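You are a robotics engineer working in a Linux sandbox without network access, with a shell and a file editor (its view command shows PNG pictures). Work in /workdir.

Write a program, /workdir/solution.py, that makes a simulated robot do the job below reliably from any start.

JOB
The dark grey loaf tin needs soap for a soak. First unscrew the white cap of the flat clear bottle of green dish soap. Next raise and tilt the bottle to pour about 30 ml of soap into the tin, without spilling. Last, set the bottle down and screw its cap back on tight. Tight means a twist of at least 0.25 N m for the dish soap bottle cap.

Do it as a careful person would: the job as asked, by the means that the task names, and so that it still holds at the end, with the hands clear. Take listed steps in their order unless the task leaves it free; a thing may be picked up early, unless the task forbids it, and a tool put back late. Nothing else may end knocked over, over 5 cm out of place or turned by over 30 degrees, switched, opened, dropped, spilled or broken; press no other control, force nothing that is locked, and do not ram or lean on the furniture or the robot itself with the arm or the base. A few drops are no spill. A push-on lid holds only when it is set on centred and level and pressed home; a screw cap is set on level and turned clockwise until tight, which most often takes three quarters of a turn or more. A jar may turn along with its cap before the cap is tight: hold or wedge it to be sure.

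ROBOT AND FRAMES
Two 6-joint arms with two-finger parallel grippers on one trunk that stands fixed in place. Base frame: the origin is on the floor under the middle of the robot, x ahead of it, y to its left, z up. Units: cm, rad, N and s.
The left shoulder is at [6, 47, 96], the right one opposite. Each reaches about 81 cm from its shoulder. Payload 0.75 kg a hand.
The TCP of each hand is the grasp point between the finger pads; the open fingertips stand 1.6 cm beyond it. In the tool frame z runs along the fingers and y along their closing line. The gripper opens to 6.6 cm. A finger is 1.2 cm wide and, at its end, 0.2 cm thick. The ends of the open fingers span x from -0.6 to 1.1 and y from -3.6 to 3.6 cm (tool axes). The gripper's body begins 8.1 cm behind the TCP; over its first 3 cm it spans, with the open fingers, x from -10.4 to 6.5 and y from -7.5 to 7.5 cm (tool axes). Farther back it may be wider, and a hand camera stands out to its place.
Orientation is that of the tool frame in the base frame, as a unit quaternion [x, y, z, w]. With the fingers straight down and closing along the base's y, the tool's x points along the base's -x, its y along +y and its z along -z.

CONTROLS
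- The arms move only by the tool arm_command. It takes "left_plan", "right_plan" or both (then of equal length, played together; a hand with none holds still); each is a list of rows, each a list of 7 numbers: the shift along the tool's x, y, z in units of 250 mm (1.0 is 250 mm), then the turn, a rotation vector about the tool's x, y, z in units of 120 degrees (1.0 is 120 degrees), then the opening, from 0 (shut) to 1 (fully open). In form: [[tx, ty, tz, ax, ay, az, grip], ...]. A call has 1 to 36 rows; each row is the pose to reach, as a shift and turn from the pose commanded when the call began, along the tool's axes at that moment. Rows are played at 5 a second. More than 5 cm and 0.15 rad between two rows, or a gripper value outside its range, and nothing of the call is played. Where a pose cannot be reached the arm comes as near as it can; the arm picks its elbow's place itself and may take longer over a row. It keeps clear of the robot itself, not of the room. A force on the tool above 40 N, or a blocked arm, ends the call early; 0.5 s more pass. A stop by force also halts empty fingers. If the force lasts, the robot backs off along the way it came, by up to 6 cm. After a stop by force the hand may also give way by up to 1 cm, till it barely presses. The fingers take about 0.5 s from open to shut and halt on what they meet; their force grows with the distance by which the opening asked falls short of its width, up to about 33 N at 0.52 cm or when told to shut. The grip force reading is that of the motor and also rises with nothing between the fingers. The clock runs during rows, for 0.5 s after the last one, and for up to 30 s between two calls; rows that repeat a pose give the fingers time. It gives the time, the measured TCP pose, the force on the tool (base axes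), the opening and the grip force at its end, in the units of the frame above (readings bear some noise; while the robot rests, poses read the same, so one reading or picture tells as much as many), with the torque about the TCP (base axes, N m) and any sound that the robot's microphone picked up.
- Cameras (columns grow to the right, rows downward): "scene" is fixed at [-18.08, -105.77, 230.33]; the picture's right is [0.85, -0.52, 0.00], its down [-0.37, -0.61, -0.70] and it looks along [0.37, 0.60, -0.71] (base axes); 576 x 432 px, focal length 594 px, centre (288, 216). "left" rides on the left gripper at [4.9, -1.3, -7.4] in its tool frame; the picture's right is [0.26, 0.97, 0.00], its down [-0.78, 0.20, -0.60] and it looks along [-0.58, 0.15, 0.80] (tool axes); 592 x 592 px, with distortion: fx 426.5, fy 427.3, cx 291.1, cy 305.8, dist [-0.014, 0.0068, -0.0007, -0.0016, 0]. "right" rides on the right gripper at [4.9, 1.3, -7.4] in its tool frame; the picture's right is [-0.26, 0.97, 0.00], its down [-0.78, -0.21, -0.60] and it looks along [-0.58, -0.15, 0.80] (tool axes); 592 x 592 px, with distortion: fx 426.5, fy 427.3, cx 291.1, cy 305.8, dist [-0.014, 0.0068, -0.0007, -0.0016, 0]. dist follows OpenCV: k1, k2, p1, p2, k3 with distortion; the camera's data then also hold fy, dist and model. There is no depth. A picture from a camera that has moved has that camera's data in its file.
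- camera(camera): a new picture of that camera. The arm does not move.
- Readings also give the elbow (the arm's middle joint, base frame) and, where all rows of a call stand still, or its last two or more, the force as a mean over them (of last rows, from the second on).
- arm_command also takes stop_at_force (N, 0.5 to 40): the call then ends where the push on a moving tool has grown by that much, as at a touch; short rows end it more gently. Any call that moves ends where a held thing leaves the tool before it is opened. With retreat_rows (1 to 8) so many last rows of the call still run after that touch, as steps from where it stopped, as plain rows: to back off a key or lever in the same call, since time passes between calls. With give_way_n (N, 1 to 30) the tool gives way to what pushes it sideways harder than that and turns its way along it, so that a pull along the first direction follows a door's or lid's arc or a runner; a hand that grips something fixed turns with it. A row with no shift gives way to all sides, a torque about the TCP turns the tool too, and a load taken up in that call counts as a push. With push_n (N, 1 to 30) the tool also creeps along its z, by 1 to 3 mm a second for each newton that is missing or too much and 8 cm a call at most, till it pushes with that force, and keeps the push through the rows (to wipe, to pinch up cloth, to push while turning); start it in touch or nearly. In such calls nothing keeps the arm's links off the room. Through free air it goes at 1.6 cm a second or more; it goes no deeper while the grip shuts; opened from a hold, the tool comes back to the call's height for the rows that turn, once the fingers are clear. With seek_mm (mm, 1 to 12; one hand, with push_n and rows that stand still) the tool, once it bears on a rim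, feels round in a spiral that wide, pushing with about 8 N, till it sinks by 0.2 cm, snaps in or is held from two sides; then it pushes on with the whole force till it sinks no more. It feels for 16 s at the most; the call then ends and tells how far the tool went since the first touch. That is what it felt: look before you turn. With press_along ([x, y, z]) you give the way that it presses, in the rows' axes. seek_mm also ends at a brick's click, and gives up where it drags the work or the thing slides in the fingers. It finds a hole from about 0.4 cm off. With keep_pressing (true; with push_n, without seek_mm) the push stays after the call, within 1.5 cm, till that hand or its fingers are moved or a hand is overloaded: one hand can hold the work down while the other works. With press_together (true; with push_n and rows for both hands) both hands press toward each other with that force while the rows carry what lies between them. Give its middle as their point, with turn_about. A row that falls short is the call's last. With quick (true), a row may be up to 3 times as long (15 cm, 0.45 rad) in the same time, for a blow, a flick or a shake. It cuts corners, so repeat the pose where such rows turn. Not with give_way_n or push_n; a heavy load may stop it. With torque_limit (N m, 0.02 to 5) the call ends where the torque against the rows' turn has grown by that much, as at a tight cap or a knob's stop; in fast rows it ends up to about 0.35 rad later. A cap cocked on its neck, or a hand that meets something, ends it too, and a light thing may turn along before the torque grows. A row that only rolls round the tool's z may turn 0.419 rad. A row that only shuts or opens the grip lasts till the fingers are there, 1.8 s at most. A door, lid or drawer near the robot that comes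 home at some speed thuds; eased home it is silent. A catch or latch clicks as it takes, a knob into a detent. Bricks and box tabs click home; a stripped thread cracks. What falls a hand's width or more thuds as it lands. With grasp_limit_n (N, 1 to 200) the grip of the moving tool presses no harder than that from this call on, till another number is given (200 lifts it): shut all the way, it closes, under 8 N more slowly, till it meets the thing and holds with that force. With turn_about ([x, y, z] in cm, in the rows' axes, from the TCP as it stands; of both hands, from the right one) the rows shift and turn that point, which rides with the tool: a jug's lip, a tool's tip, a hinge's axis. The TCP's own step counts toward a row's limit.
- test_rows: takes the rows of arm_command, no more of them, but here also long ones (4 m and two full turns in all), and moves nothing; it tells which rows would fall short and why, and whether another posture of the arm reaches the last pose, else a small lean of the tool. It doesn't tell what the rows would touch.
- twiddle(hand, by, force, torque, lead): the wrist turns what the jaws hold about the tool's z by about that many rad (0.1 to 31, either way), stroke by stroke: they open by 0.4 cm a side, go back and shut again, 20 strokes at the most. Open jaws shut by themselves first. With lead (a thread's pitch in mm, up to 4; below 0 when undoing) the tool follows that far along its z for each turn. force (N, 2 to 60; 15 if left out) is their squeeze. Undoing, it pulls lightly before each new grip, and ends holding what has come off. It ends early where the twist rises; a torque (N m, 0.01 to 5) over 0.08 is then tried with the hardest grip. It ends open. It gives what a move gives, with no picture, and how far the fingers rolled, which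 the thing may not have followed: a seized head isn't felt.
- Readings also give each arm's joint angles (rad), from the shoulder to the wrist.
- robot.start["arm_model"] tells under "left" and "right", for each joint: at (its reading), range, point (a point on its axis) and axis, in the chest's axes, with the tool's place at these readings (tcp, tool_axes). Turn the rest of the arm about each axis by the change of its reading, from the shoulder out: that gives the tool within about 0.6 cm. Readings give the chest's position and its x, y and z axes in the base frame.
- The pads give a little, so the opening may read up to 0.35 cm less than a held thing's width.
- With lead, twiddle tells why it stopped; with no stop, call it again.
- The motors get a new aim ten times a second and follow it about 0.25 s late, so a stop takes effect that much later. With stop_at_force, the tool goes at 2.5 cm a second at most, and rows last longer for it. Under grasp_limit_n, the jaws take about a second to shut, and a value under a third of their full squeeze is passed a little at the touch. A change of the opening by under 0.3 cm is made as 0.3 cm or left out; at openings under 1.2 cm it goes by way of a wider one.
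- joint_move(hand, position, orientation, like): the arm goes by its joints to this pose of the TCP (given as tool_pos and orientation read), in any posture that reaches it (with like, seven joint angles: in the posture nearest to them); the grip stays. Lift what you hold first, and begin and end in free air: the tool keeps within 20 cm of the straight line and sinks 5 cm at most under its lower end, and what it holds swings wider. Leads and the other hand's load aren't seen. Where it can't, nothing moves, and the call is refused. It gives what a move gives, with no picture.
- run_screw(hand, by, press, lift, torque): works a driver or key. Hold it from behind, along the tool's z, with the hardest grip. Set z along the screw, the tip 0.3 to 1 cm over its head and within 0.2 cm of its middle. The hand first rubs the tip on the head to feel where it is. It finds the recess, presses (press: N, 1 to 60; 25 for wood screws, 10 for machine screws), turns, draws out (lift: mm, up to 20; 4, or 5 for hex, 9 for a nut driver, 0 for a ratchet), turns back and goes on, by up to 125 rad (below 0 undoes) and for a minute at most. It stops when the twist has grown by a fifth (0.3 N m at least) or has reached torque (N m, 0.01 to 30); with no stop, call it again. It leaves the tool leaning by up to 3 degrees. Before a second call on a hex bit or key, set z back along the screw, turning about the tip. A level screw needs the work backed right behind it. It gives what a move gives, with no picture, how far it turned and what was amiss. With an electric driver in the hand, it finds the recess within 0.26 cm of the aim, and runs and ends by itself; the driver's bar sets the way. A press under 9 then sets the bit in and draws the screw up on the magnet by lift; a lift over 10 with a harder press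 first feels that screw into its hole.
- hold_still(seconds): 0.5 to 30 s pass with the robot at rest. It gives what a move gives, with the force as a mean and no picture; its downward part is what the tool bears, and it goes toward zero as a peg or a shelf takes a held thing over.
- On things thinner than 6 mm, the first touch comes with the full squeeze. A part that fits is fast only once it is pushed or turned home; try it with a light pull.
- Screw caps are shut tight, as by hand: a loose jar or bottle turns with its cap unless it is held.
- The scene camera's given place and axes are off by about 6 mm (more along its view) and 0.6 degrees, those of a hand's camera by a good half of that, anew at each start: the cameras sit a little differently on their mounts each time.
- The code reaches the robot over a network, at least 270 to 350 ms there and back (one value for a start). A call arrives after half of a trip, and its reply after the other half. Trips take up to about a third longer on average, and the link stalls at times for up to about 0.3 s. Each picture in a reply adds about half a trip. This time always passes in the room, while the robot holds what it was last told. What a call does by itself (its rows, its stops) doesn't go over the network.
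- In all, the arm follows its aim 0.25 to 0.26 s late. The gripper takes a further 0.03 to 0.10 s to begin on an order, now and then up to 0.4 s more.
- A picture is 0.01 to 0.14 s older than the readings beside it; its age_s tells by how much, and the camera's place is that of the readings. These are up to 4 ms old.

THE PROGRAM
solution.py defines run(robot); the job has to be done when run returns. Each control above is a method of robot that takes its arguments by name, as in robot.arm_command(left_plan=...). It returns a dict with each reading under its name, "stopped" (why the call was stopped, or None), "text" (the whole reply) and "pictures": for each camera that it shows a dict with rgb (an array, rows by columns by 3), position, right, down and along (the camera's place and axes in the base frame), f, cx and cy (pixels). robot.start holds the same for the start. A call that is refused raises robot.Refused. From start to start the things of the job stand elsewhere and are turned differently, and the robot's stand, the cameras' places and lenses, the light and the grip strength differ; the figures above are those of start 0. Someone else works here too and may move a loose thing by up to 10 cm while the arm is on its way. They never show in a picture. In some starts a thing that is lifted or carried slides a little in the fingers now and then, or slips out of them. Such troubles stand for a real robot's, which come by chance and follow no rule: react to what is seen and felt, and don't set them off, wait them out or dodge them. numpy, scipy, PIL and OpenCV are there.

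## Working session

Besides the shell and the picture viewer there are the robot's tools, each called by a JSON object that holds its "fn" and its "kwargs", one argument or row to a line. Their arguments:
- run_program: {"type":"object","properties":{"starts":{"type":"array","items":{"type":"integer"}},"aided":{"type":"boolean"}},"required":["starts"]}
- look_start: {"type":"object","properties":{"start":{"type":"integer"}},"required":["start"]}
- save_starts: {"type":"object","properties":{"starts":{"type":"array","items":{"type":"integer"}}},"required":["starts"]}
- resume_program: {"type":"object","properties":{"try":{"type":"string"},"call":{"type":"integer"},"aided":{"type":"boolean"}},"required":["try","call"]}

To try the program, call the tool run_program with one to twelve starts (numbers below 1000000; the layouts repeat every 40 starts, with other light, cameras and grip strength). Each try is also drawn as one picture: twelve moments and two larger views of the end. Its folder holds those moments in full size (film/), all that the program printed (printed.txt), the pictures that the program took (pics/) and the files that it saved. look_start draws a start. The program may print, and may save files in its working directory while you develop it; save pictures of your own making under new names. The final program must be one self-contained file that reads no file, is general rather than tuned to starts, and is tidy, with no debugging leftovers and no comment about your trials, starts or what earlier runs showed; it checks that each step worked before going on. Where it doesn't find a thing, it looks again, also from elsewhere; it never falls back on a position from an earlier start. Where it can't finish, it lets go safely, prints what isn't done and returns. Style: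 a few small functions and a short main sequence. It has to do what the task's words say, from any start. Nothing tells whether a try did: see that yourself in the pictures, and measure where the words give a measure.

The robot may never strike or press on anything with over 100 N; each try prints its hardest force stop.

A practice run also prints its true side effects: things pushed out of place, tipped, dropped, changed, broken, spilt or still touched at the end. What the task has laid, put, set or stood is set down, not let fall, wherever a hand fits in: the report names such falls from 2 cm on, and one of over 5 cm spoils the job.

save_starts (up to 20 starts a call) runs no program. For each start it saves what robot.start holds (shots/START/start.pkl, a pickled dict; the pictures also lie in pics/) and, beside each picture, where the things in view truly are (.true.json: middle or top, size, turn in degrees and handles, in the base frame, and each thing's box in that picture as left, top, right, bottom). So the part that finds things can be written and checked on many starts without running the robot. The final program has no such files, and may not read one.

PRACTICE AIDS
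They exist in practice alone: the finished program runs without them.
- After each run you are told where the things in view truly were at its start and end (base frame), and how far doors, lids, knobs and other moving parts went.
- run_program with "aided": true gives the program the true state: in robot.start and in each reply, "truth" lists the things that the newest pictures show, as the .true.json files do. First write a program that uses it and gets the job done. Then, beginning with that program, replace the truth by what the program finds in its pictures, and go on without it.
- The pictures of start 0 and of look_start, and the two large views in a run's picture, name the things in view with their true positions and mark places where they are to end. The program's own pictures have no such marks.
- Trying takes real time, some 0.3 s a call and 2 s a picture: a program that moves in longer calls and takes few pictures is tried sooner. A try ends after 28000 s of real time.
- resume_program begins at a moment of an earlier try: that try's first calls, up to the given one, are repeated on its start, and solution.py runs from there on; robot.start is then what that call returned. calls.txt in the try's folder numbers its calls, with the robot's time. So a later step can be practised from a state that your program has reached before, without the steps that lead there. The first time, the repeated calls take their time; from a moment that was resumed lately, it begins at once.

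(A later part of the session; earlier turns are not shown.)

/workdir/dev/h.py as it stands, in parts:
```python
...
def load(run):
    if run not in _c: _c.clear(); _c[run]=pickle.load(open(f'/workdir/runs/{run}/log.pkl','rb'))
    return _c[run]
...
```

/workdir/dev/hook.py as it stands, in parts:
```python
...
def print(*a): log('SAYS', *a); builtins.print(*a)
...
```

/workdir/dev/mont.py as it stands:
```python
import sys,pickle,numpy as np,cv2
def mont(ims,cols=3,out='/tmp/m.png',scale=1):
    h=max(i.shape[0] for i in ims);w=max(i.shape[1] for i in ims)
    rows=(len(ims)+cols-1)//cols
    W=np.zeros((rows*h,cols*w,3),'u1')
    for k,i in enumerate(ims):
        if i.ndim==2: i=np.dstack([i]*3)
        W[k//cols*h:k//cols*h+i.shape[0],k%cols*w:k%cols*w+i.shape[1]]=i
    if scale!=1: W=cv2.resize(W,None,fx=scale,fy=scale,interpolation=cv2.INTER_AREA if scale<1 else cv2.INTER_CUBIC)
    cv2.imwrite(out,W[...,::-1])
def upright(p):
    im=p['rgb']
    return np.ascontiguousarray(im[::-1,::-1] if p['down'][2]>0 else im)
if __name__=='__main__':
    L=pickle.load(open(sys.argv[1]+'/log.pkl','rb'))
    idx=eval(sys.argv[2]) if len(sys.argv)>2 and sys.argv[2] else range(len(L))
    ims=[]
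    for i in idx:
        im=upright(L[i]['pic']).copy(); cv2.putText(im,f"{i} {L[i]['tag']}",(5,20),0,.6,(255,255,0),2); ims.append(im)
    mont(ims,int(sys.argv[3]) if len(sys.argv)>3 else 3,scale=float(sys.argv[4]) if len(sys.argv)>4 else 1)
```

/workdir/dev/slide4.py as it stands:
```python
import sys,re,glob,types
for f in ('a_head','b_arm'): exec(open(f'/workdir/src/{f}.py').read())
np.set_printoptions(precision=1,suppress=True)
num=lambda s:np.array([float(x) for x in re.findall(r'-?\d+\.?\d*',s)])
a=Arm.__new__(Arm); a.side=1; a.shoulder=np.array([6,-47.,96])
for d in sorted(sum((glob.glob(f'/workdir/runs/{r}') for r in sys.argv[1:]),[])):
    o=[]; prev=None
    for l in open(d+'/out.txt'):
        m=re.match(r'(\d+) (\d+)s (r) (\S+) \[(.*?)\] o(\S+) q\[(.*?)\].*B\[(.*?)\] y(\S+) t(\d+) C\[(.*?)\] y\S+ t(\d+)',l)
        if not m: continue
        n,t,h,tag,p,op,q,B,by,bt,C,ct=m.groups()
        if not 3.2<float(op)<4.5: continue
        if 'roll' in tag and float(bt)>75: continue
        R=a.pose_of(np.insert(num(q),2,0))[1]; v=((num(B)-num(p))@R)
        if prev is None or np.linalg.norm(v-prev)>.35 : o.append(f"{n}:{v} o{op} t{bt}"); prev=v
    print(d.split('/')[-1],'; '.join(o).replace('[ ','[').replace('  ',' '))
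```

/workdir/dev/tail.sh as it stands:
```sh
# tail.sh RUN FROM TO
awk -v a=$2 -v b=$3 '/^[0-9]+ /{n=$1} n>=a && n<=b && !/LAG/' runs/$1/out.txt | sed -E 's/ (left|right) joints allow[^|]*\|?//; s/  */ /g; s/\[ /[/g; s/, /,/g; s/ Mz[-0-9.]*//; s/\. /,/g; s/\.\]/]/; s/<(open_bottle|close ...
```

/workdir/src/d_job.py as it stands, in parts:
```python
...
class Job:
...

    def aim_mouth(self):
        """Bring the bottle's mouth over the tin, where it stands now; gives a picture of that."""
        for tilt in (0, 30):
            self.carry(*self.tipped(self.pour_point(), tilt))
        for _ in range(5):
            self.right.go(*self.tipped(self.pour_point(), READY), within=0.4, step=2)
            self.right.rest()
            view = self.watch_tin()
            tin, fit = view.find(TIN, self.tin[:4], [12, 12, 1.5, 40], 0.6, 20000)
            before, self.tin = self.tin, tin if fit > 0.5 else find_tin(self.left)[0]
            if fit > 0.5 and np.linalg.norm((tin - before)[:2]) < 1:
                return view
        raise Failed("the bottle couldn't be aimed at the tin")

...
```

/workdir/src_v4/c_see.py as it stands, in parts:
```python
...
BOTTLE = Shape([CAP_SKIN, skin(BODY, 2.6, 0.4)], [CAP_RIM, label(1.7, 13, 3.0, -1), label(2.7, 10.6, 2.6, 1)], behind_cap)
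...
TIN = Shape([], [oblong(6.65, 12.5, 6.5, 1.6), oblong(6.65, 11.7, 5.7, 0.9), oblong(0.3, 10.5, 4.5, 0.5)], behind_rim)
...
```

```bash
cd /workdir && sh dev/tail.sh 025_start8 86 98 | cut -c1-150; sh dev/tail.sh 025_start8 170 174 | cut -c1-150; grep -E " l " runs/025_start8/out.txt | grep -E "^(9[5-9]|1[0-7][0-9]) " | sed -E 's/^([0-9]+) ([0-9]+)s l ([a-z_<]+) .* o([0-9.]+) .*/\1:\4/' | tr '\n' ' '; echo;  grep -E " l " runs/025_start14/out.txt | grep -E "^(8[5-9]|9[0-9]|1[0-8][0-9]) " | sed -E 's/^([0-9]+) ([0-9]+)s l ([a-z_<]+) .* o([0-9.]+) .*/\1:\4/' | tr '\n' ' '
```

```text
86 239s l fingers<grip_cap<unscrew [31.08 19.57 112.14] o2.92 F[-1,-4,-0] B[30.9,19.7,100.7] y69 t1 C[31.0,19.8,110.8] y69 t1 
87 241s r right_height<unscrew [30.63 18.95 104.09] o3.82 F[-0,2,3] B[30.9,19.7,100.7] y69 t1 C[31.0,19.8,110.8] y69 t1 
88 244s l roll<unscrew [30.89 19.69 112.3 ] o2.92 F[-12,9,-14] B[31.1,19.6,100.7] y69 t1 C[31.1,19.7,111.0] y-131 t0 
89 245s l fingers<unscrew [31.27 20.03 112.43] o5.31 F[-6,7,-10] B[31.1,19.6,100.7] y69 t1 C[31.1,19.7,111.0] y-131 t1 
90 248s l roll<unscrew [31.33 20.1 112.48] o5.31 F[-4,4,-6] B[31.1,19.6,100.7] y69 t1 C[31.1,19.7,111.0] y-131 t1 
91 250s l fingers<unscrew [31.04 19.71 112.54] o2.92 F[1,-4,1] B[31.0,19.6,100.7] y69 t2 C[31.1,19.9,111.0] y-132 t1 
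92 253s l roll<unscrew [30.99 19.73 112.79] o2.92 F[-9,6,-11] B[31.0,19.6,100.7] y69 t2 C[31.1,19.9,111.3] y35 t2 
93 256s l roll<unscrew [31.08 19.81 112.86] o2.92 F[-6,2,-6] B[31.1,19.6,100.7] y69 t2 C[31.2,19.9,111.3] y-170 t2 
94 258s l go<unscrew [31.25 19.68 114.01] o2.92 F[-10,12,-12] B[31.1,19.6,100.7] y69 t2 C[31.4,19.8,112.5] y-170 t1 
95 259s l fingers<unscrew [31.24 19.68 114.02] o2.92 F[-7,10,-10] B[31.1,19.6,100.7] y69 t2 C[31.4,19.8,112.5] y-170 t1 
96 260s r right_height<unscrew [30.76 18.92 104.09] o3.82 F[-0,1,4] B[31.1,19.6,100.7] y69 t2 C[31.4,19.8,112.5] y-170 t1 
97 262s l go<unscrew [31.24 19.65 116.21] o2.92 F[-10,12,-13] B[31.1,19.6,100.7] y69 t2 C[31.4,19.8,114.7] y-170 t2 
98 270s l go<park<unscrew [26.51 47.19 120.28] o2.92 F[8,-2,9] B[31.1,19.6,100.7] y69 t2 C[26.6,47.1,118.4] y78 t3 
170 377s r roll<pour [56.26 9.18 109.32] o3.46 F[-2,-2,-2] B[56.9,7.0,109.9] y29 t104 C[44.2,27.7,121.6] y64 t27 
171 379s r roll<pour [56.28 9.16 109.25] o3.46 F[-3,-3,-2] B[56.9,7.1,108.8] y27 t68 C[44.2,27.7,121.6] y64 t27 
172 PIC36 left pour
 SOAP 30.4 at[-1.55 -0.37] off[1.58 -0.27] shown0.93
 NOTE pour soap=30.380400000000005 
173 383s l go<park<set_down [27.18 47.02 120.01] o0.0 F[-2,-1,-6] B[56.9,7.1,108.8] y27 t67 C[31.2,56.2,91.3] y57 t5 stopped in row 12 (left hand): th
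SAYS The job is not finished: the left hand lost what it held
174 385s l go<park<set_down<give_up [27.17 47.02 120.02] o0.0 F[8,-0,9] B[56.9,7.1,108.8] y27 t67 C[31.1,56.1,90.9] y57 t0 
95:2.92 97:2.92 98:2.92 107:2.9 108:2.9 113:2.9 114:2.9 173:0.0 174:0.0 
85:6.6 86:6.6 87:6.6 88:2.89 90:2.84 91:5.24 92:5.24 93:2.94 94:2.94 95:2.94 96:2.94 97:2.94 99:2.94 100:2.94 109:2.94 110:2.94 114:2.94 115:2.94 165:2.94 180:0.0 181:0.0 
```

```bash
cd /workdir && cat dev/capslide.py; python - <<'E'
import sys; sys.path.insert(0,'dev')
from h import *
ims=[]
for run in ('025_start8','025_start14','025_start1'):
    L=load(run); P=[e for e in L if e['cam']=='left' and ('aim_mouth' in e['tag'] or 'pour' in e['tag'] or 'neck' in e['tag'])]
    for e in (P[0],P[len(P)//2],P[-2],P[-1]):
        im=np.asarray(e['pic']['rgb'])[250:592,150:492].copy(); cv2.putText(im,f"{run[4:]} {e['n']}",(4,16),0,.5,(255,255,0),1); ims.append(im)
cv2.imwrite('/tmp/m.png',np.vstack([np.hstack(ims[i:i+4]) for i in (0,4,8)])[:,:,::-1])
E
```

```text
import sys,types
exec(open('/workdir/dev/h.py').read())
for run in sys.argv[1:]:
    L=load(run); o=[]; prev=None
    for i,e in enumerate(L):
        if e['cam']!='left' or not 2.5<e['last']['left_opening']<3.3: continue
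        v=view(e); R=Rotation.from_quat(e['last']['left_orientation']).as_matrix(); F=R@np.diag([1,-1,-1.])
        v.eye=F.T@(v.eye-v.pivot); v.axes=v.axes@F; v.pivot=np.zeros(3)
        p,f=v.find(CAP,[0,0,-CAP_TOP-.5,0],[1,1,1.5,0],.1,1500)
        c=v.place(np.array([20.8*UP]),p[None])[0,0]
        if prev is None or np.abs(c-prev).max()>.17: o.append(f"{e['last']['time']:.0f}s {e['tag'][:7]} {np.round(c,1)} f{f:.1f}".replace('  ',' ').replace('[ ','[')); prev=c
    print(run,'; '.join(o[:9]))
```

View /tmp/m.png

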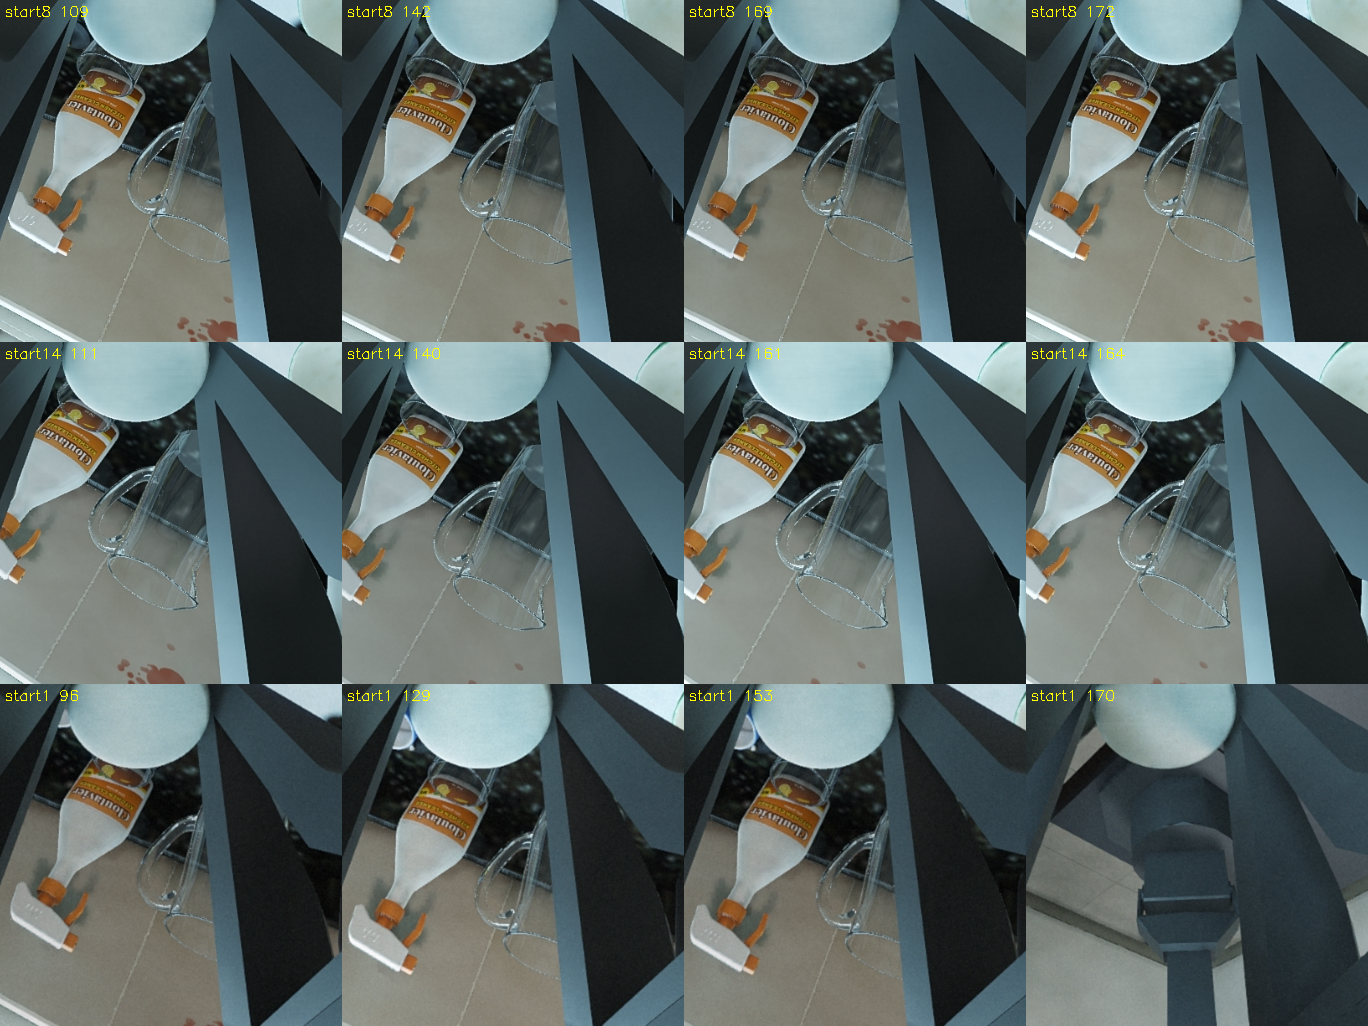

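```bash
cd /workdir && python dev/capslide.py $(cd runs; ls -d 025_* 024_* 020_start31 020_start39) 2>&1 | cut -c1-260
```

```text
020_start31 302s watch<c [0.4 -0.1 -1.4] f0.7; 319s watch<a [0.3 -0. -1.7] f0.7
020_start39 299s watch<c [0.2 -0.1 -2.1] f0.6
024_start10 320s watch_t [0.1 -0. -0.6] f0.8
024_start16 
024_start17 334s watch_t [0.4 0.1 -0.7] f0.8; 463s over_ne [0.3 0.1 -0.9] f0.7
024_start24 310s watch_t [0.1 0.3 -0.6] f0.8
024_start3 300s watch_t [-0. -0.1 -1.1] f0.7
024_start31 296s watch_t [0.6 -0. -0.7] f0.7
024_start37 346s watch_t [-0.  0.1 -0.8] f0.8
024_start38 297s watch_t [0.4 0.2 -1. ] f0.7; 505s over_ne [0.5 0.3 -0.7] f0.7
025_start1 261s watch_t [0.3 0.1 -0.7] f0.8
025_start14 301s watch_t [0.4 0.2 -0.5] f0.8
025_start16 
025_start20 327s watch_t [0.6 0.1 -0.6] f0.8
025_start27 305s watch_t [0.2 -0.2 -0.7] f0.7
025_start3 299s watch_t [-0.4 -0.1 -0.5] f0.7
025_start33 310s watch_t [0.2 0.4 -0.6] f0.8; 426s over_ne [0.2 0.2 -0.8] f0.8
025_start38 306s watch_t [0.4 0.1 -0.5] f0.7
025_start5 297s watch_t [-0.3 -0.2 -0.6] f0.8
025_start8 294s watch_t [0.4 -0. -1.4] f0.7
```

```bash
cd /workdir && grep -E "^ *(173|98)[^0-9]" runs/025_start8/calls.txt | cut -c1-400; grep -E "^ *(165|180)[^0-9]" runs/025_start14/calls.txt | cut -c1-400;  grep -E "^ *(215)[^0-9]" runs/020_start31/calls.txt | cut -c1-400; head -5 runs/025_start8/calls.txt | cut -c1-300; sh dev/tail.sh 025_start14 163 165 q 260;  sh dev/tail.sh 025_start14 177 181 q 260; sh dev/tail.sh 025_start8 114 114 q 260; sh dev/tail.sh 025_start8 173 173 q 260;
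```

```text
98 269.8 s arm_command
173 383.4 s arm_command
165 371.3 s arm_command
180 407.3 s arm_command
215 433.5 s arm_command
1 7.3 s arm_command
2 10.1 s arm_command
3 10.4 s camera
4 19.6 s arm_command
5 20.7 s arm_command
163 368s r roll<pour [51.45 6.59 109.6 ] o3.64 q[1.01 0.68 1.16 -2.15 0.64 1,] F[2,3,-1] B[54.2,3.2,109.2] y-157 t66 C[43.4,25.3,121.6] y-124 t28 
164 PIC33 left pour
 SOAP 28.0 at[-2.53 -0.66] off[2.62 -0.06] shown1.00
 NOTE pour soap=27.982800000000005 
165 371s l go<park<set_down [26.7 46.9 120.34] o2.94 q[0,-0.39 1.47 0,2.05 -0,] F[10,-2,9] B[54.2,3.2,109.2] y-157 t66 C[26.6,46.8,118.8] y-119 t5 
177 397s r fingers<set_down [32.37 21.11 103.88] o6.6 q[1.2 0.77 1.17 0.01 -0.44 -0.07] F[2,7,-1] B[34.6,20.8,100.7] y-118 t0 C[26.3,46.8,118.8] y-119 t5 
178 399s r fingers<grip_waist<set_down [32.36 21.11 103.89] o3.73 q[1.2 0.77 1.17 0,-0.44 -0.07] F[2,8,0] B[34.6,20.8,100.7] y-118 t0 C[26.3,46.8,118.8] y-119 t5 
179 400s r rest<grip_waist<set_down [32.34 21.11 103.88] o3.73 q[1.2 0.77 1.17 -0,-0.44 -0.06] F[-3,-4,4] B[34.6,20.8,100.7] y-118 t0 C[26.3,46.8,118.8] y-119 t5 
180 407s l go<seat_cap [29.03 27.95 118.81] o0.0 q[0.7 -0.1 1.24 -0.02 2.02 2.67] F[4,-3,7] B[34.6,20.8,100.7] y-118 t0 C[5.5,33.2,84.2] y82 t0 stopped in row 32 (left hand): the held thing left the tool;  heard: thud | stopped in row 32 (left hand): the held 
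SAYS The job is not finished: the left hand lost what it held
181 415s l go<park<let_go<give_up [26.94 47.12 120,] o0.0 q[-0.01 -0.38 1.47 0.01 2.05 -0.01] F[10,-2,10] B[34.6,20.8,100.7] y-118 t0 C[5.5,33.2,84.2] y82 t0 
114 301s l rest<watch_tin<aim_mouth<pour [43.75 28.42 123.2 ] o2.9 q[0.32 0.19 0.76 0.3 1.88 0.25] F[-3,2,-6] B[58.4,7.1,108.6] y28 t66 C[44.3,27.8,121.3] y64 t26 
173 383s l go<park<set_down [27.18 47.02 120.01] o0.0 q[0,-0.38 1.47 -0,2.05 0,] F[-2,-1,-6] B[56.9,7.1,108.8] y27 t67 C[31.2,56.2,91.3] y57 t5 stopped in row 12 (left hand): the held thing left the tool;  heard: thud | stopped in row 12 (left hand): the held 
SAYS The job is not finished: the left hand lost what it held
```

View /workdir/runs/025_start14/film.png

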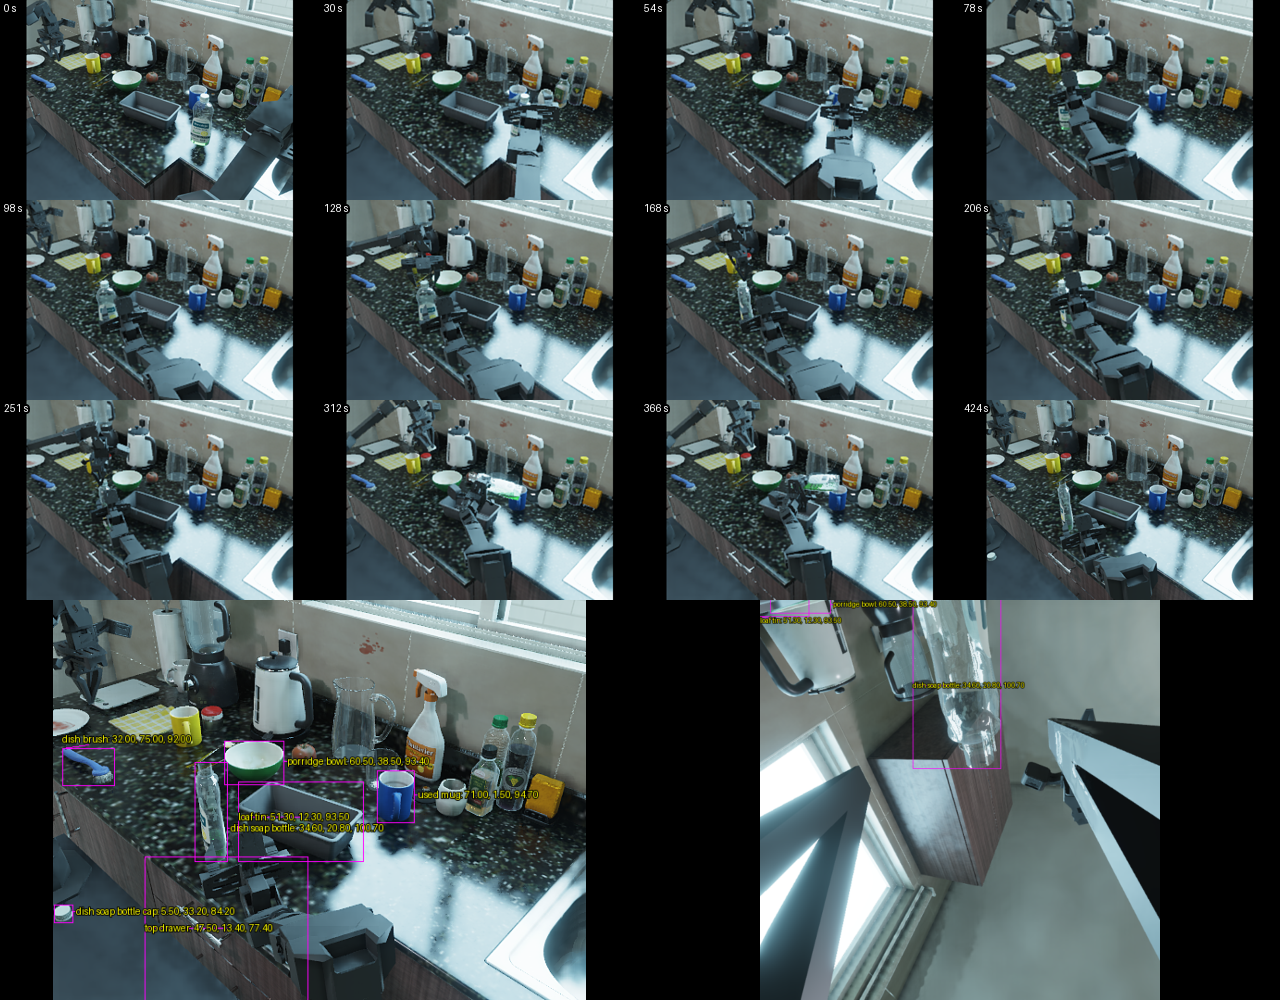

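```bash
cd /workdir && sh dev/tail.sh 025_start3 172 192 | sed 's/ C\[.*//' | cut -c1-130; python dev/slide4.py 025_start3 025_start8 025_start14; sh dev/tail.sh 025_start16 41 135 | grep -v "close_in\|PIC" | cut -c1-175 | sed 's/<square_up//; s/<unscrew//' | awk 'NR>3' | cut -c1-150
```

```text
172 391s r set_down [56.04 8.46 113.64] o3.43 F[11,13,-5] B[55.4,7.5,112.3] y-153 t30
173 394s r set_down [54.44 7.6 113.26] o3.43 F[16,20,-3] B[53.5,7.3,111.8] y-153 t2
174 399s r set_down [33.17 12.95 119.13] o3.43 F[9,23,5] B[32.5,11.9,117.5] y-116 t17
175 401s r set_down [38,20.22 110.94] o3.43 F[-7,-22,-1] B[37.4,19.5,108.9] y-114 t3
176 403s r go<set_down [37.84 20.25 108.13] o3.43 F[2,3,5] B[37.2,19.6,106.1] y-114 t1
177 404s r go<set_down [37.84 20.22 107.65] o3.43 F[0,1,4] B[37.2,19.6,105.6] y-114 t1
178 406s r lower<set_down [37.82 20.11 105.4 ] o3.43 F[2,0,5] B[37.2,19.5,103.3] y-114 t1
179 408s r lower<set_down [37.8 20.26 104.25] o3.43 F[-5,-9,2] B[37.1,19.6,102.2] y-114 t2
180 409s r lower<set_down [37.91 20.35 103.16] o3.43 F[-4,-10,3] B[37.2,19.7,101.1] y-114 t2
181 411s r lower<set_down [37.88 20.42 102.83] o3.43 F[-5,-12,3] B[37.2,19.7,100.8] y-114 t3
182 412s r lower<set_down [37.94 20.43 102.8 ] o3.43 F[-8,-18,7] B[37.2,19.7,100.8] y-114 t2
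183 413s r rest<set_down [37.92 20.45 102.82] o3.43 F[4,11,-1] B[37.2,19.8,100.8] y-114 t2
184 415s r fingers<set_down [37.93 20.42 102.75] o6.6 F[5,13,-1] B[37.2,19.2,100.7] y-114 t1
185 416s r fingers<grip_waist<set_down [38.03 20.37 102.78] o3.34 F[2,7,0] B[37.2,19.3,100.7] y-114 t1
SAYS The job is not finished: the right hand didn't get hold of the bottle
186 419s l go<lay_cap_down<give_up [36.05 35.15 117.74] o2.86 F[-11,5,-10] B[37.2,19.3,100.7] y-114 t1
187 421s l glide<lay_cap_down<give_up [36.18 35.03 108.22] o2.86 F[14,-6,6] B[37.2,19.3,100.7] y-114 t1
188 423s l glide<lay_cap_down<give_up [36.02 35.14 99.53] o2.86 F[1,0,6] B[37.2,19.3,100.7] y-114 t1
189 425s l go<glide<lay_cap_down<give_up [36.07 35.17 94.88] o2.86 F[1,-0,6] B[37.2,19.3,100.7] y-114 t1
190 428s l lower<lay_cap_down<give_up [36.11 35.18 92.3 ] o2.86 F[2,0,6] B[37.2,19.3,100.7] y-114 t1
191 429s l lower<lay_cap_down<give_up [35.96 35.17 91.76] o2.86 F[-2,0,3] B[37.2,19.3,100.7] y-114 t1
192 430s l lower<lay_cap_down<give_up [35.94 35.21 91.58] o2.86 F[-8,4,5] B[37.2,19.3,100.7] y-114 t1
025_start14 74:[4.1 -2.  0.1] o3.83 t0; 102:[4.6 -2.1 0.4] o3.88 t6; 104:[4.4 -2.4 0.4] o3.88 t13; 105:[2.8 -2.6 1.7] o3.88 t12; 106:[4.3 -2.4 1.5] o3.88 t27; 107:[5.6 -1.2 1.4] o3.88 t66; 130:[4.9 -1.1 1.3] o3.84 t64; 145:[4.2 -1.2 1.2] o3.74 t66; 163:[4.2 -1.1 0.8] o3.64 t66; 166:[3.1 -2.2 1. ] o3.64 t27; 167:[1.6 -2.5 1.1] o3.62 t9; 168:[3. -1.5 -0.1] o3.64 t16; 169:[3.3 -2.5 -0.1] o3.64 t3; 170:[3.2 -2. -0.1] o3.64 t3; 178:[3.4 -2.  0.3] o3.73 t0
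025_start3 73:[3. 0.4 0.4] o3.83 t3; 101:[3.3 0.2 0.6] o3.9 t3; 102:[2.8 0.2 0.6] o3.8 t4; 104:[2.1 0.1 0.2] o3.71 t10; 133:[1.8 0.1 -0.6] o3.51 t70; 160:[1.6 0.1 -0.9] o3.45 t70; 169:[1.3 0.1 -1.1] o3.43 t70; 174:[1.9 0.2 -0.8] o3.43 t17; 185:[2.1 0.2 -1.3] o3.34 t1
025_start8 72:[3.4 0.1 0.6] o3.82 t1; 102:[3.3 -0.4 0.5] o3.82 t20; 103:[1.9 -0.5 1.1] o3.78 t6; 104:[2.4 -0.6 1. ] o3.78 t27; 106:[2.7 -0.6 0.9] o3.78 t66; 135:[2.4 -0.5 0.9] o3.76 t67; 147:[2.2 -0.5 -0.1] o3.57 t67; 162:[2.1 -0.4 -0.5] o3.46 t68; 175:[1.6 -0.7 -0.3] o3.46 t28; 176:[1.2 -0.6 -0.3] o3.46 t5; 177:[2.2 -0.4 -0.8] o3.44 t19; 181:[2.4 -0.1 -0.7] o3.44 t2
 FIT BOTTLE 0.49 [42.87 22.06 90.82 18.45 1.01 5.51] err[0.67 1.26 0.82] yaw12
46 128s l go<grip_cap [42.57 22.24 115.07] o6.6 F[-21,14,-18] B[42.2,20.8,100.7] y6 t0 C[42.2,20.8,110.8] y6 t0 
47 130s l go<grip_cap [42.81 22.13 111.33] o6.6 F[16,-10,10] B[42.2,20.8,100.7] y6 t0 C[42.2,20.8,110.8] y6 t0 
48 132s l go<grip_cap [42.79 22.21 111.43] o6.6 F[15,-9,4] B[42.2,20.8,100.7] y6 t0 C[42.2,20.8,110.8] y6 t0 
49 133s l go<grip_cap [42.44 22.34 111.96] o6.6 F[19,-12,10] B[42.2,20.8,100.7] y6 t0 C[42.2,20.8,110.8] y6 t0 
50 134s l go<grip_cap [42.47 22.24 111.96] o6.6 F[-14,11,-12] B[42.2,20.8,100.7] y6 t0 C[42.2,20.8,110.8] y6 t0 
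51 135s l rest<grip_cap [42.57 22.31 112.41] o6.6 F[-10,8,-11] B[42.2,20.8,100.7] y6 t0 C[42.2,20.8,110.8] y6 t0 
52 136s l fingers<grip_cap [42.6 22.37 112.48] o2.86 F[-14,10,-8] B[42.2,20.8,100.7] y6 t0 C[42.1,20.8,110.8] y6 t0 
53 138s l go [42.73 22.28 113.48] o2.86 F[-21,14,-18] B[42.2,20.8,101.7] y6 t0 C[42.2,20.8,111.8] y6 t0 
54 140s l go [40.25 21.29 113.65] o2.86 F[23,-16,14] B[39.8,19.7,102.0] y6 t0 C[39.7,19.6,112.1] y6 t0 
55 141s l go [40.12 21.37 112.49] o2.86 F[21,-16,13] B[39.7,19.7,100.8] y6 t0 C[39.6,19.7,110.9] y6 t0 
56 142s l rest [40.25 21.43 112.51] o2.86 F[-1,-1,-6] B[39.9,19.8,100.8] y6 t1 C[39.8,19.8,110.9] y6 t1 
57 144s l roll [40.29 21.48 112.56] o2.86 F[2,-2,-2] B[40.4,19.8,100.9] y56 t1 C[40.2,19.8,111.0] y56 t1 
58 145s l rest<withdraw [40.39 21.53 112.58] o2.86 F[7,-6,4] B[40.6,19.8,100.9] y56 t1 C[40.3,19.9,111.0] y56 t1 
59 147s l fingers<withdraw [40.45 21.57 112.62] o6.58 F[-2,2,-7] B[40.8,19.8,100.7] y56 t0 C[40.8,19.8,110.8] y56 t0 
60 148s l go<withdraw [40.65 21.77 115.66] o6.58 F[-20,13,-17] B[40.8,19.8,100.7] y56 t0 C[40.8,19.8,110.8] y56 t0 
 FIT BOTTLE 0.64 [40.46 21.64 90.42 54.89 1.37 4.44] err[-0.34 1.84 0.42] yaw-1
 FIT BOTTLE 0.56 [40.6 21.31 90.71 58.35 1.85 4.53] err[-0.2 1.51 0.71] yaw2
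65 170s l go<from_above [40.48 21.51 114.94] o6.58 F[3,-2,6] B[40.8,19.8,100.7] y56 t0 C[40.8,19.8,110.8] y56 t0 
 FIT BOTTLE 0.50 [41.45 21.05 90.84 61.01 3,4.92] err[0.65 1.25 0.84] yaw5
67 178s l go<park [29.88 44.89 120.5 ] o6.58 F[10,-2,9] B[40.8,19.8,100.7] y56 t0 C[40.8,19.8,110.8] y56 t0 
68 181s l go<park [26.53 47.14 120.11] o6.58 F[10,-2,10] B[40.8,19.8,100.7] y56 t0 C[40.8,19.8,110.8] y56 t0 
 FIT BOTTLE 0.72 [38.69 20.02 91.24 57.1 -0.06 -7.7 ] err[-2.11 0.22 1.24] yaw1
 FIT BOTTLE 0.71 [38.73 20.06 91.37 240.72 -0.05 -7.7 ] err[-2.07 0.26 1.37] yaw5
74 208s r go<hold_bottle [35.16 13.04 115.23] o6.6 F[8,19,1] B[40.8,19.8,100.7] y56 t0 C[40.8,19.8,110.8] y56 t0 
75 210s r go<hold_bottle [35.26 12.92 115.25] o6.6 F[10,19,1] B[40.8,19.8,100.7] y56 t0 C[40.8,19.8,110.8] y56 t0 
76 212s r go<hold_bottle [35.75 13.87 104.63] o6.6 F[1,3,5] B[40.8,19.8,100.7] y56 t0 C[40.8,19.8,110.8] y56 t0 
77 214s r go<hold_bottle [38.96 19.99 104.36] o6.6 F[-11,-21,1] B[40.8,19.8,100.7] y56 t0 C[40.8,19.8,110.8] y56 t0 
78 216s r fingers<grip_waist<hold_bottle [38.99 20.02 104.24] o3.92 F[-7,-16,2] B[41.1,19.6,100.7] y56 t2 C[41.5,19.4,110.8] y56 t2 
79 217s r rest<grip_waist<hold_bottle [38.93 20.07 104.24] o3.92 F[-5,-10,3] B[41.1,19.6,100.7] y56 t2 C[41.4,19.5,110.8] y56 t2 
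 NOTE hold_bottle offset=[-2.29 -1.12 0,] 
 FIT BOTTLE 0.55 [41.19 21.34 90.64 57.22 2.08 5.51] err[-0.21 1.84 0.64] yaw1
 FIT BOTTLE 0.50 [41.35 20.96 90.78 242.2 2.3 5.99] err[-0.05 1.46 0.78] yaw6
84 238s l go<from_above [41.68 21.13 115.03] o6.58 F[-9,6,-8] B[41.1,19.7,100.7] y56 t2 C[41.4,19.5,110.8] y56 t2 
 FIT BOTTLE 0.48 [42.37 20.7 90.95 230.14 3.81 7.82] err[0.97 1.2 0.95] yaw-6
86 241s l go<grip_cap [42.05 21.04 115.27] o6.58 F[2,-2,6] B[41.2,19.7,100.7] y56 t2 C[41.4,19.5,110.8] y56 t2 
87 243s l go<grip_cap [42.25 20.95 112.21] o6.58 F[-1,2,2] B[41.1,19.6,100.7] y56 t2 C[41.4,19.5,110.8] y56 t2 
88 244s l go<grip_cap [41.93 21.02 111.95] o6.58 F[4,-2,4] B[41.1,19.6,100.7] y56 t2 C[41.4,19.5,110.8] y56 t2 
89 245s l go<grip_cap [41.88 20.98 111.93] o6.58 F[4,-2,4] B[41.1,19.6,100.7] y56 t2 C[41.4,19.5,110.8] y56 t2 
90 247s l go<grip_cap [41.94 20.93 112.07] o6.58 F[-16,12,-14] B[41.1,19.6,100.7] y56 t2 C[41.4,19.5,110.8] y56 t2 
91 248s l rest<grip_cap [42.02 20.97 112.16] o6.58 F[-17,10,-14] B[41.1,19.6,100.7] y56 t2 C[41.4,19.5,110.8] y56 t2 
92 249s l fingers<grip_cap [41.85 20.71 112.16] o2.86 F[-2,-2,0] B[41.1,19.7,100.7] y57 t1 C[41.3,19.6,110.8] y57 t1 
93 251s r right_height [38.92 20.13 104.21] o3.92 F[0,3,5] B[41.1,19.7,100.7] y57 t1 C[41.3,19.6,110.8] y57 t1 
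94 254s l roll [41.91 20.7 112.37] o2.86 F[-19,11,-13] B[41.3,19.7,100.7] y60 t1 C[41.5,19.5,111.0] y-143 t1 
95 255s l fingers [42,20.87 112.44] o5.28 F[-11,8,-11] B[41.3,19.7,100.7] y60 t1 C[41.5,19.5,111.0] y-143 t1 
96 258s l roll [42.02 20.97 112.54] o5.28 F[-0,-0,1] B[41.3,19.7,100.7] y60 t1 C[41.5,19.5,111.0] y-143 t1 
97 259s l fingers [41.95 20.79 112.6 ] o2.9 F[-20,12,-12] B[41.3,19.7,100.7] y60 t1 C[41.4,19.7,111.0] y-143 t1 
98 263s l roll [41.87 20.78 112.83] o2.9 F[-19,10,-16] B[41.3,19.7,100.7] y60 t1 C[41.4,19.7,111.2] y24 t1 
99 266s l roll [41.84 20.87 113.12] o2.9 F[-18,11,-14] B[41.2,19.7,100.7] y60 t1 C[41.3,19.8,111.5] y177 t3 
100 268s l go [42.26 20.57 113.19] o2.9 F[5,-4,2] B[41.4,19.6,100.7] y60 t2 C[41.8,19.5,111.7] y178 t1 
101 269s l fingers [42.27 20.57 113.22] o2.9 F[2,-1,-1] B[41.4,19.6,100.7] y60 t2 C[41.8,19.5,111.7] y178 t1 
102 270s r right_height [39.15 20,104.19] o3.87 F[0,-0,4] B[41.4,19.6,100.7] y60 t2 C[41.8,19.5,111.7] y178 t1 
103 272s l go [42.02 20.68 112.51] o2.9 F[24,-17,16] B[41.5,19.6,100.7] y60 t1 C[41.6,19.5,111.1] y178 t1 
104 273s l rest<withdraw [42.02 20.65 112.55] o2.9 F[8,-7,7] B[41.4,19.6,100.7] y60 t1 C[41.6,19.5,111.1] y178 t1 
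105 274s l fingers<withdraw [42.24 20.86 112.55] o6.6 F[6,-3,4] B[41.3,19.8,100.8] y60 t2 C[41.2,19.4,111.2] y178 t2 
106 276s l go<withdraw [43,20.46 115.54] o6.6 F[4,-4,1] B[41.4,19.8,100.8] y60 t2 C[41.3,19.4,111.2] y178 t2 
 FIT BOTTLE 0.52 [40.87 21.13 90.84 60.72 3.29 3.42] err[-0.43 1.73 0.44] yaw1
 FIT BOTTLE 0.50 [41.19 20.79 91.01 63.25 3.82 4.35] err[-0.11 1.39 0.61] yaw3
112 304s l go<from_above [41.31 20.91 115.26] o6.6 F[7,-5,10] B[41.4,19.7,100.8] y60 t2 C[41.4,19.4,111.2] y178 t2 
 FIT BOTTLE 0.48 [42.1 20.56 91.18 64.18 4.29 5.4 ] err[0.7 1.16 0.78] yaw4
114 307s l go<grip_cap [41.74 20.73 115.72] o6.6 F[-4,1,-0] B[41.4,19.7,100.8] y60 t2 C[41.4,19.4,111.2] y178 t2 
115 308s l go<grip_cap [41.74 20.85 115.59] o6.6 F[12,-8,9] B[41.4,19.7,100.8] y60 t2 C[41.4,19.4,111.2] y178 t2 
116 310s l go<grip_cap [41.61 20.89 113.06] o6.6 F[-3,2,-0] B[41.4,19.7,100.8] y60 t2 C[41.4,19.4,111.2] y178 t2 
117 312s l go<grip_cap [41.66 20.88 112.43] o6.6 F[2,-2,8] B[41.4,19.7,100.8] y60 t2 C[41.4,19.4,111.2] y178 t2 
118 313s l go<grip_cap [41.68 20.95 111.82] o6.6 F[4,-4,8] B[41.4,19.7,100.8] y60 t2 C[41.4,19.4,111.2] y178 t2 
119 314s l go<grip_cap [41.71 20.86 111.82] o6.6 F[-15,11,-10] B[41.4,19.7,100.8] y60 t2 C[41.4,19.4,111.2] y178 t2 
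120 315s l rest<grip_cap [41.83 20.92 111.91] o6.6 F[-5,3,-4] B[41.4,19.7,100.8] y60 t2 C[41.4,19.4,111.2] y178 t2 
121 317s l fingers<grip_cap [41.82 20.88 111.91] o2.95 F[-1,-1,0] B[41.3,19.6,100.7] y60 t1 C[41.5,19.8,111.1] y178 t1 
122 318s r right_height [39.03 20.07 104.14] o3.87 F[1,1,4] B[41.3,19.6,100.7] y60 t1 C[41.5,19.8,111.1] y178 t1 
123 321s l roll [41.8 20.86 112.36] o2.95 F[-13,9,-12] B[41.4,19.6,100.7] y60 t1 C[41.4,19.7,111.6] y-22 t5 
124 323s l fingers [41.85 20.97 112.44] o5.24 F[-17,11,-14] B[41.3,19.6,100.7] y60 t1 C[40.9,20.3,111.4] y-17 t1 
125 325s l roll [41.92 21.03 112.45] o5.24 F[-10,8,-9] B[41.3,19.6,100.7] y60 t1 C[40.9,20.3,111.7] y-17 t1 
126 330s l fingers [42.07 21.33 113.2 ] o6.6 F[-14,8,-13] B[40.6,18.7,100.8] y63 t27 C[38.0,16.2,111.5] y-64 t11 stopped in row 1 (left hand): the for
127 334s l roll [42.11 21.52 113.75] o0.0 F[-12,9,-11] B[40.5,18.7,100.8] y63 t27 C[38.1,16.3,111.4] y-65 t11 
128 337s l roll [42.06 21.49 113.95] o0.0 F[-17,13,-15] B[40.4,18.8,100.8] y62 t26 C[38.1,16.5,111.5] y-39 t11 
129 338s l go [42.08 21.37 114.41] o0.0 F[-16,11,-14] B[40.4,18.8,100.8] y62 t26 C[38.1,16.5,111.5] y-39 t11 
130 339s l fingers [42.07 21.35 114.43] o0.0 F[-14,11,-13] B[40.4,18.8,100.8] y62 t26 C[38.1,16.5,111.4] y-13 t11 
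131 341s l go [41.85 20.65 111.89] o0.0 F[22,-16,14] B[40.2,18.8,100.7] y65 t30 C[37.2,15.6,111.2] y-62 t17 
132 342s l rest<withdraw [41.97 20.59 111.82] o0.0 F[14,-11,9] B[40.2,18.8,100.7] y65 t30 C[37.4,15.8,111.1] y-61 t13 
133 344s l fingers<withdraw [42.1 20.77 111.79] o6.58 F[14,-10,8] B[40.1,18.8,100.6] y66 t31 C[37.3,15.7,110.8] y-59 t13 
134 346s l go<withdraw [42.31 20.51 116.25] o6.58 F[4,-3,8] B[40.2,18.8,100.6] y65 t31 C[37.3,15.7,110.8] y-60 t12 
```

```bash
cd /workdir && for s in 1 3 5 8 14 16 20 27 33 38; do grep -A1 "LAG" runs/025_start$s/out.txt | grep -v '^--' | paste - - | awk -v s=$s '{tag=$15; sub(/<(open|close)_bottle/,"",tag); if (tag ~ /grip_cap<unscrew|tighten|rest<fetch|set_down$/ && !(tag in seen)) {seen[tag]=1; printf "%s %s %s %s | %s %s | %s %s | %s %s | %s %s\n", s,$2,$3,substr(tag,6,12),$4,$5,$6,$7,$8,$9,$10,$11}}'; done | sort -k2,2 -k4,4 | grep -v grip_wai
```

```text
1 l 0.85 grip_cap<uns | 0.3 0.5 | -0.2 1.6 | -0.5 0.6 | -0.2 0.5
14 l 0.88 grip_cap<uns | 0.4 0.0 | -0.2 1.9 | -0.7 0.3 | -0.5 0.5
16 l 0.98 grip_cap<uns | 0.1 0.4 | 0.1 0.5 | -0.4 -0.3 | -0.0 0.6
20 l 0.86 grip_cap<uns | 0.1 0.5 | -0.2 1.6 | 0.0 0.3 | -0.1 -0.0
27 l 0.84 grip_cap<uns | 0.2 0.3 | -0.0 1.8 | -0.3 0.3 | -0.0 -0.1
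3 l 0.91 grip_cap<uns | 0.2 0.4 | -0.0 1.9 | -0.4 0.1 | 0.0 0.2
33 l 0.84 grip_cap<uns | 0.3 0.6 | -0.2 1.6 | -0.5 0.3 | 0.1 0.5
38 l 0.88 grip_cap<uns | 0.1 0.2 | -0.6 1.6 | -0.5 0.5 | -0.1 0.1
5 l 0.82 grip_cap<uns | 0.1 0.4 | -0.2 1.7 | 0.1 0.5 | 0.0 0.1
8 l 0.85 grip_cap<uns | 0.3 0.5 | -0.2 1.8 | -0.4 0.5 | -0.3 0.0
1 l 0.86 tighten | 0.3 0.4 | 0.1 1.9 | 0.0 1.0 | -0.9 -0.4
20 l 0.87 tighten | 0.4 0.7 | -0.3 1.6 | 0.4 1.5 | -1.1 -0.4
27 l 0.86 tighten | 0.2 0.4 | -0.4 1.7 | 0.3 0.9 | -0.6 -0.6
33 l 0.85 tighten | 0.3 0.6 | -0.2 1.7 | -0.8 -0.3 | 0.4 0.7
38 l 0.88 tighten | -0.0 0.3 | -1.2 1.1 | 0.7 1.9 | -1.3 -0.5
5 l 0.85 tighten | 0.0 0.4 | -0.1 1.9 | -0.0 1.1 | -0.8 -0.4
1 r 0.65 fetch | -0.0 0.2 | -0.1 1.9 | -0.2 0.6 | 0.4 0.6
14 r 0.66 fetch | -0.1 -0.0 | -0.2 1.5 | -0.5 0.5 | 0.3 0.7
16 r 0.88 fetch | -0.2 0.2 | 0.1 2.2 | -0.2 -0.0 | 0.6 0.8
20 r 0.74 fetch | -0.1 0.3 | -0.2 1.5 | -0.1 0.2 | 0.6 0.6
27 r 0.73 fetch | 0.0 0.2 | -0.2 1.6 | -0.3 0.5 | 0.6 0.7
3 r 0.83 fetch | -0.1 0.2 | -0.1 2.2 | -0.3 0.2 | 0.4 0.7
33 r 0.77 fetch | 0.1 0.2 | -0.2 2.2 | -0.3 0.5 | 0.2 0.6
38 r 0.86 fetch | 0.0 0.2 | 0.1 2.4 | -0.5 -0.0 | 0.0 0.7
5 r 0.67 fetch | -0.1 0.0 | -0.1 1.3 | -0.2 0.6 | -0.2 0.5
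8 r 0.60 fetch | 0.0 0.1 | -0.3 1.1 | -0.2 0.6 | 0.3 1.2
1 r 0.86 set_down | -0.1 0.1 | 0.3 3.2 | -0.4 0.8 | -0.2 1.1
14 r 0.88 set_down | 0.0 0.2 | 0.7 3.2 | -0.8 0.4 | 0.0 1.3
20 r 0.85 set_down | -0.1 -0.0 | 0.3 3.2 | -0.1 -0.3 | -0.0 0.3
27 r 0.85 set_down | 0.2 0.1 | 0.3 2.9 | -0.1 0.6 | -0.1 0.5
3 r 0.91 set_down | -0.0 0.2 | 0.3 2.5 | -0.4 -0.1 | -0.2 0.7
33 r 0.86 set_down | 0.1 0.3 | 0.4 3.2 | -0.8 -0.4 | -0.2 1.3
38 r 0.86 set_down | 0.0 0.2 | 0.2 2.8 | -0.2 -0.1 | -0.2 1.2
5 r 0.83 set_down | 0.1 0.1 | 0.2 3.2 | 0.1 0.5 | -0.3 0.5
```

```bash
cd /workdir && cat > dev/land.py <<'E'
import sys,re,glob,numpy as np
np.set_printoptions(precision=1,suppress=True,linewidth=150)
num=lambda s:np.array([float(x) for x in re.findall(r'-?\d+\.?\d*',s)])
R=[]
for d in sorted(sum((glob.glob(f'/workdir/runs/{r}_start*') for r in sys.argv[1:]),[])):
    z=off=None; first=None; fit=None; tinfit=None; hand=None
    for l in open(d+'/out.txt'):
        if 'FIT BOTTLE' in l: fit=num(l)
        if 'FIT TIN' in l and first is None: tinfit=num(l)
        if 'grip_waist<hold_bottle' in l and 'rest' in l: z=num(l[l.index('['):])[2]
        if 'NOTE hold_bottle' in l: off=num(l)[:2]; rf=fit
        if 'roll<pour' in l and first is None: hand=num(l[l.index('['):])[:3]
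        if 'SOAP' in l and 'off' in l and first is None and num(l)[0]>2: first=num(l)
    if first is not None:
        h=np.arctan2(hand[1]+47,hand[0]-6)-np.radians(25-5); a=np.array([-np.sin(h),np.cos(h)]); c=np.array([-np.cos(h),-np.sin(h)])
        R.append([first[3],first[4],z-103,off@a,off@c,tinfit[7:9]@a,tinfit[7:9]@c,rf[7:9]@a,rf[7:9]@c]); print(d.split('/')[-1].ljust(12),np.array(R[-1]),first[1:3])
R=np.array(R); print('cols: along across | z-103 | offset a c | tinerr a c | righterr a c'); print(R.mean(0),R.std(0)); print(np.corrcoef(R.T)[:2].round(2)*10)
E
python dev/land.py 024 025
```

```text
024_start10  [ 0.4 -0.6 -1.2 -0.3 -0.4 -0.6 -1.  -0.8 -0.7] [-2.6  0.1]
024_start17  [ 1.6  0.4  1.  -2.1 -0.7 -0.4  0.3 -2.1 -0.7] [-7.5  0.7]
024_start24  [ 0.9 -1.2  0.3 -1.7  0.6 -0.3 -0.7 -1.5  0.2] [0.6 1.4]
024_start3   [-1.4 -1.1  0.6 -1.   0.1 -0.  -0.8 -1.1 -0. ] [-4.8 -1.6]
024_start31  [ 2.3 -0.4 -0.  -1.7 -2.1  0.3 -0.3 -1.7 -1.6] [-2.3  0.3]
024_start37  [ 0.5  0.3  1.2 -0.1  1.9  0.   0.1  0.1  1.5] [-1.5 -0.3]
024_start38  [-0.2  2.7  0.2  1.6  0.7  0.3  0.4  1.5  1. ] [-7.3  1.4]
025_start1   [ 0.7  0.3 -0.5  0.4  0.4 -0.4  0.2  0.3  0.6] [0.5 0.6]
025_start14  [3.1 1.1 1.6 1.2 2.4 0.7 0.2 1.5 2.1] [-2.6 -1.9]
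025_start20  [ 2.2  1.4 -0.7  0.2  0.1  0.6  1.3  0.3 -0.2] [-7.3  0.3]
025_start27  [ 0.7 -1.  -0.3 -0.4  0.4  0.1 -0.5 -0.5  0.5] [1.2 0.3]
025_start3   [ 0.7  1.5  0.7 -0.9  0.1 -0.3 -0.6 -1.1 -0.1] [-7.1 -1.7]
025_start33  [ 1.7  0.8  0.3 -0.1  1.1  0.1  0.6  0.2  1. ] [ 0.5 -1.6]
025_start38  [0.6 0.8 0.1 1.8 0.6 0.2 0.4 1.7 1. ] [-5.3  0.9]
025_start5   [ 1.1 -1.3  0.8 -2.1 -1.  -0.3  0.3 -2.2 -1. ] [0.7 1.6]
025_start8   [ 2.3  0.6  1.1 -0.6  0.5  0.4  0.2 -0.7  0.6] [-1.9 -1.4]
cols: along across | z-103 | offset a c | tinerr a c | righterr a c
[ 1.1  0.3  0.3 -0.4  0.3  0.   0.  -0.4  0.3] [1.1 1.1 0.7 1.2 1.  0.4 0.6 1.2 0.9]
[[10.   1.9  2.3 -0.5  0.3  5.1  4.5  0.4  0.4]
 [ 1.9 10.   1.3  6.6  3.6  4.5  5.5  6.7  4.6]]
```

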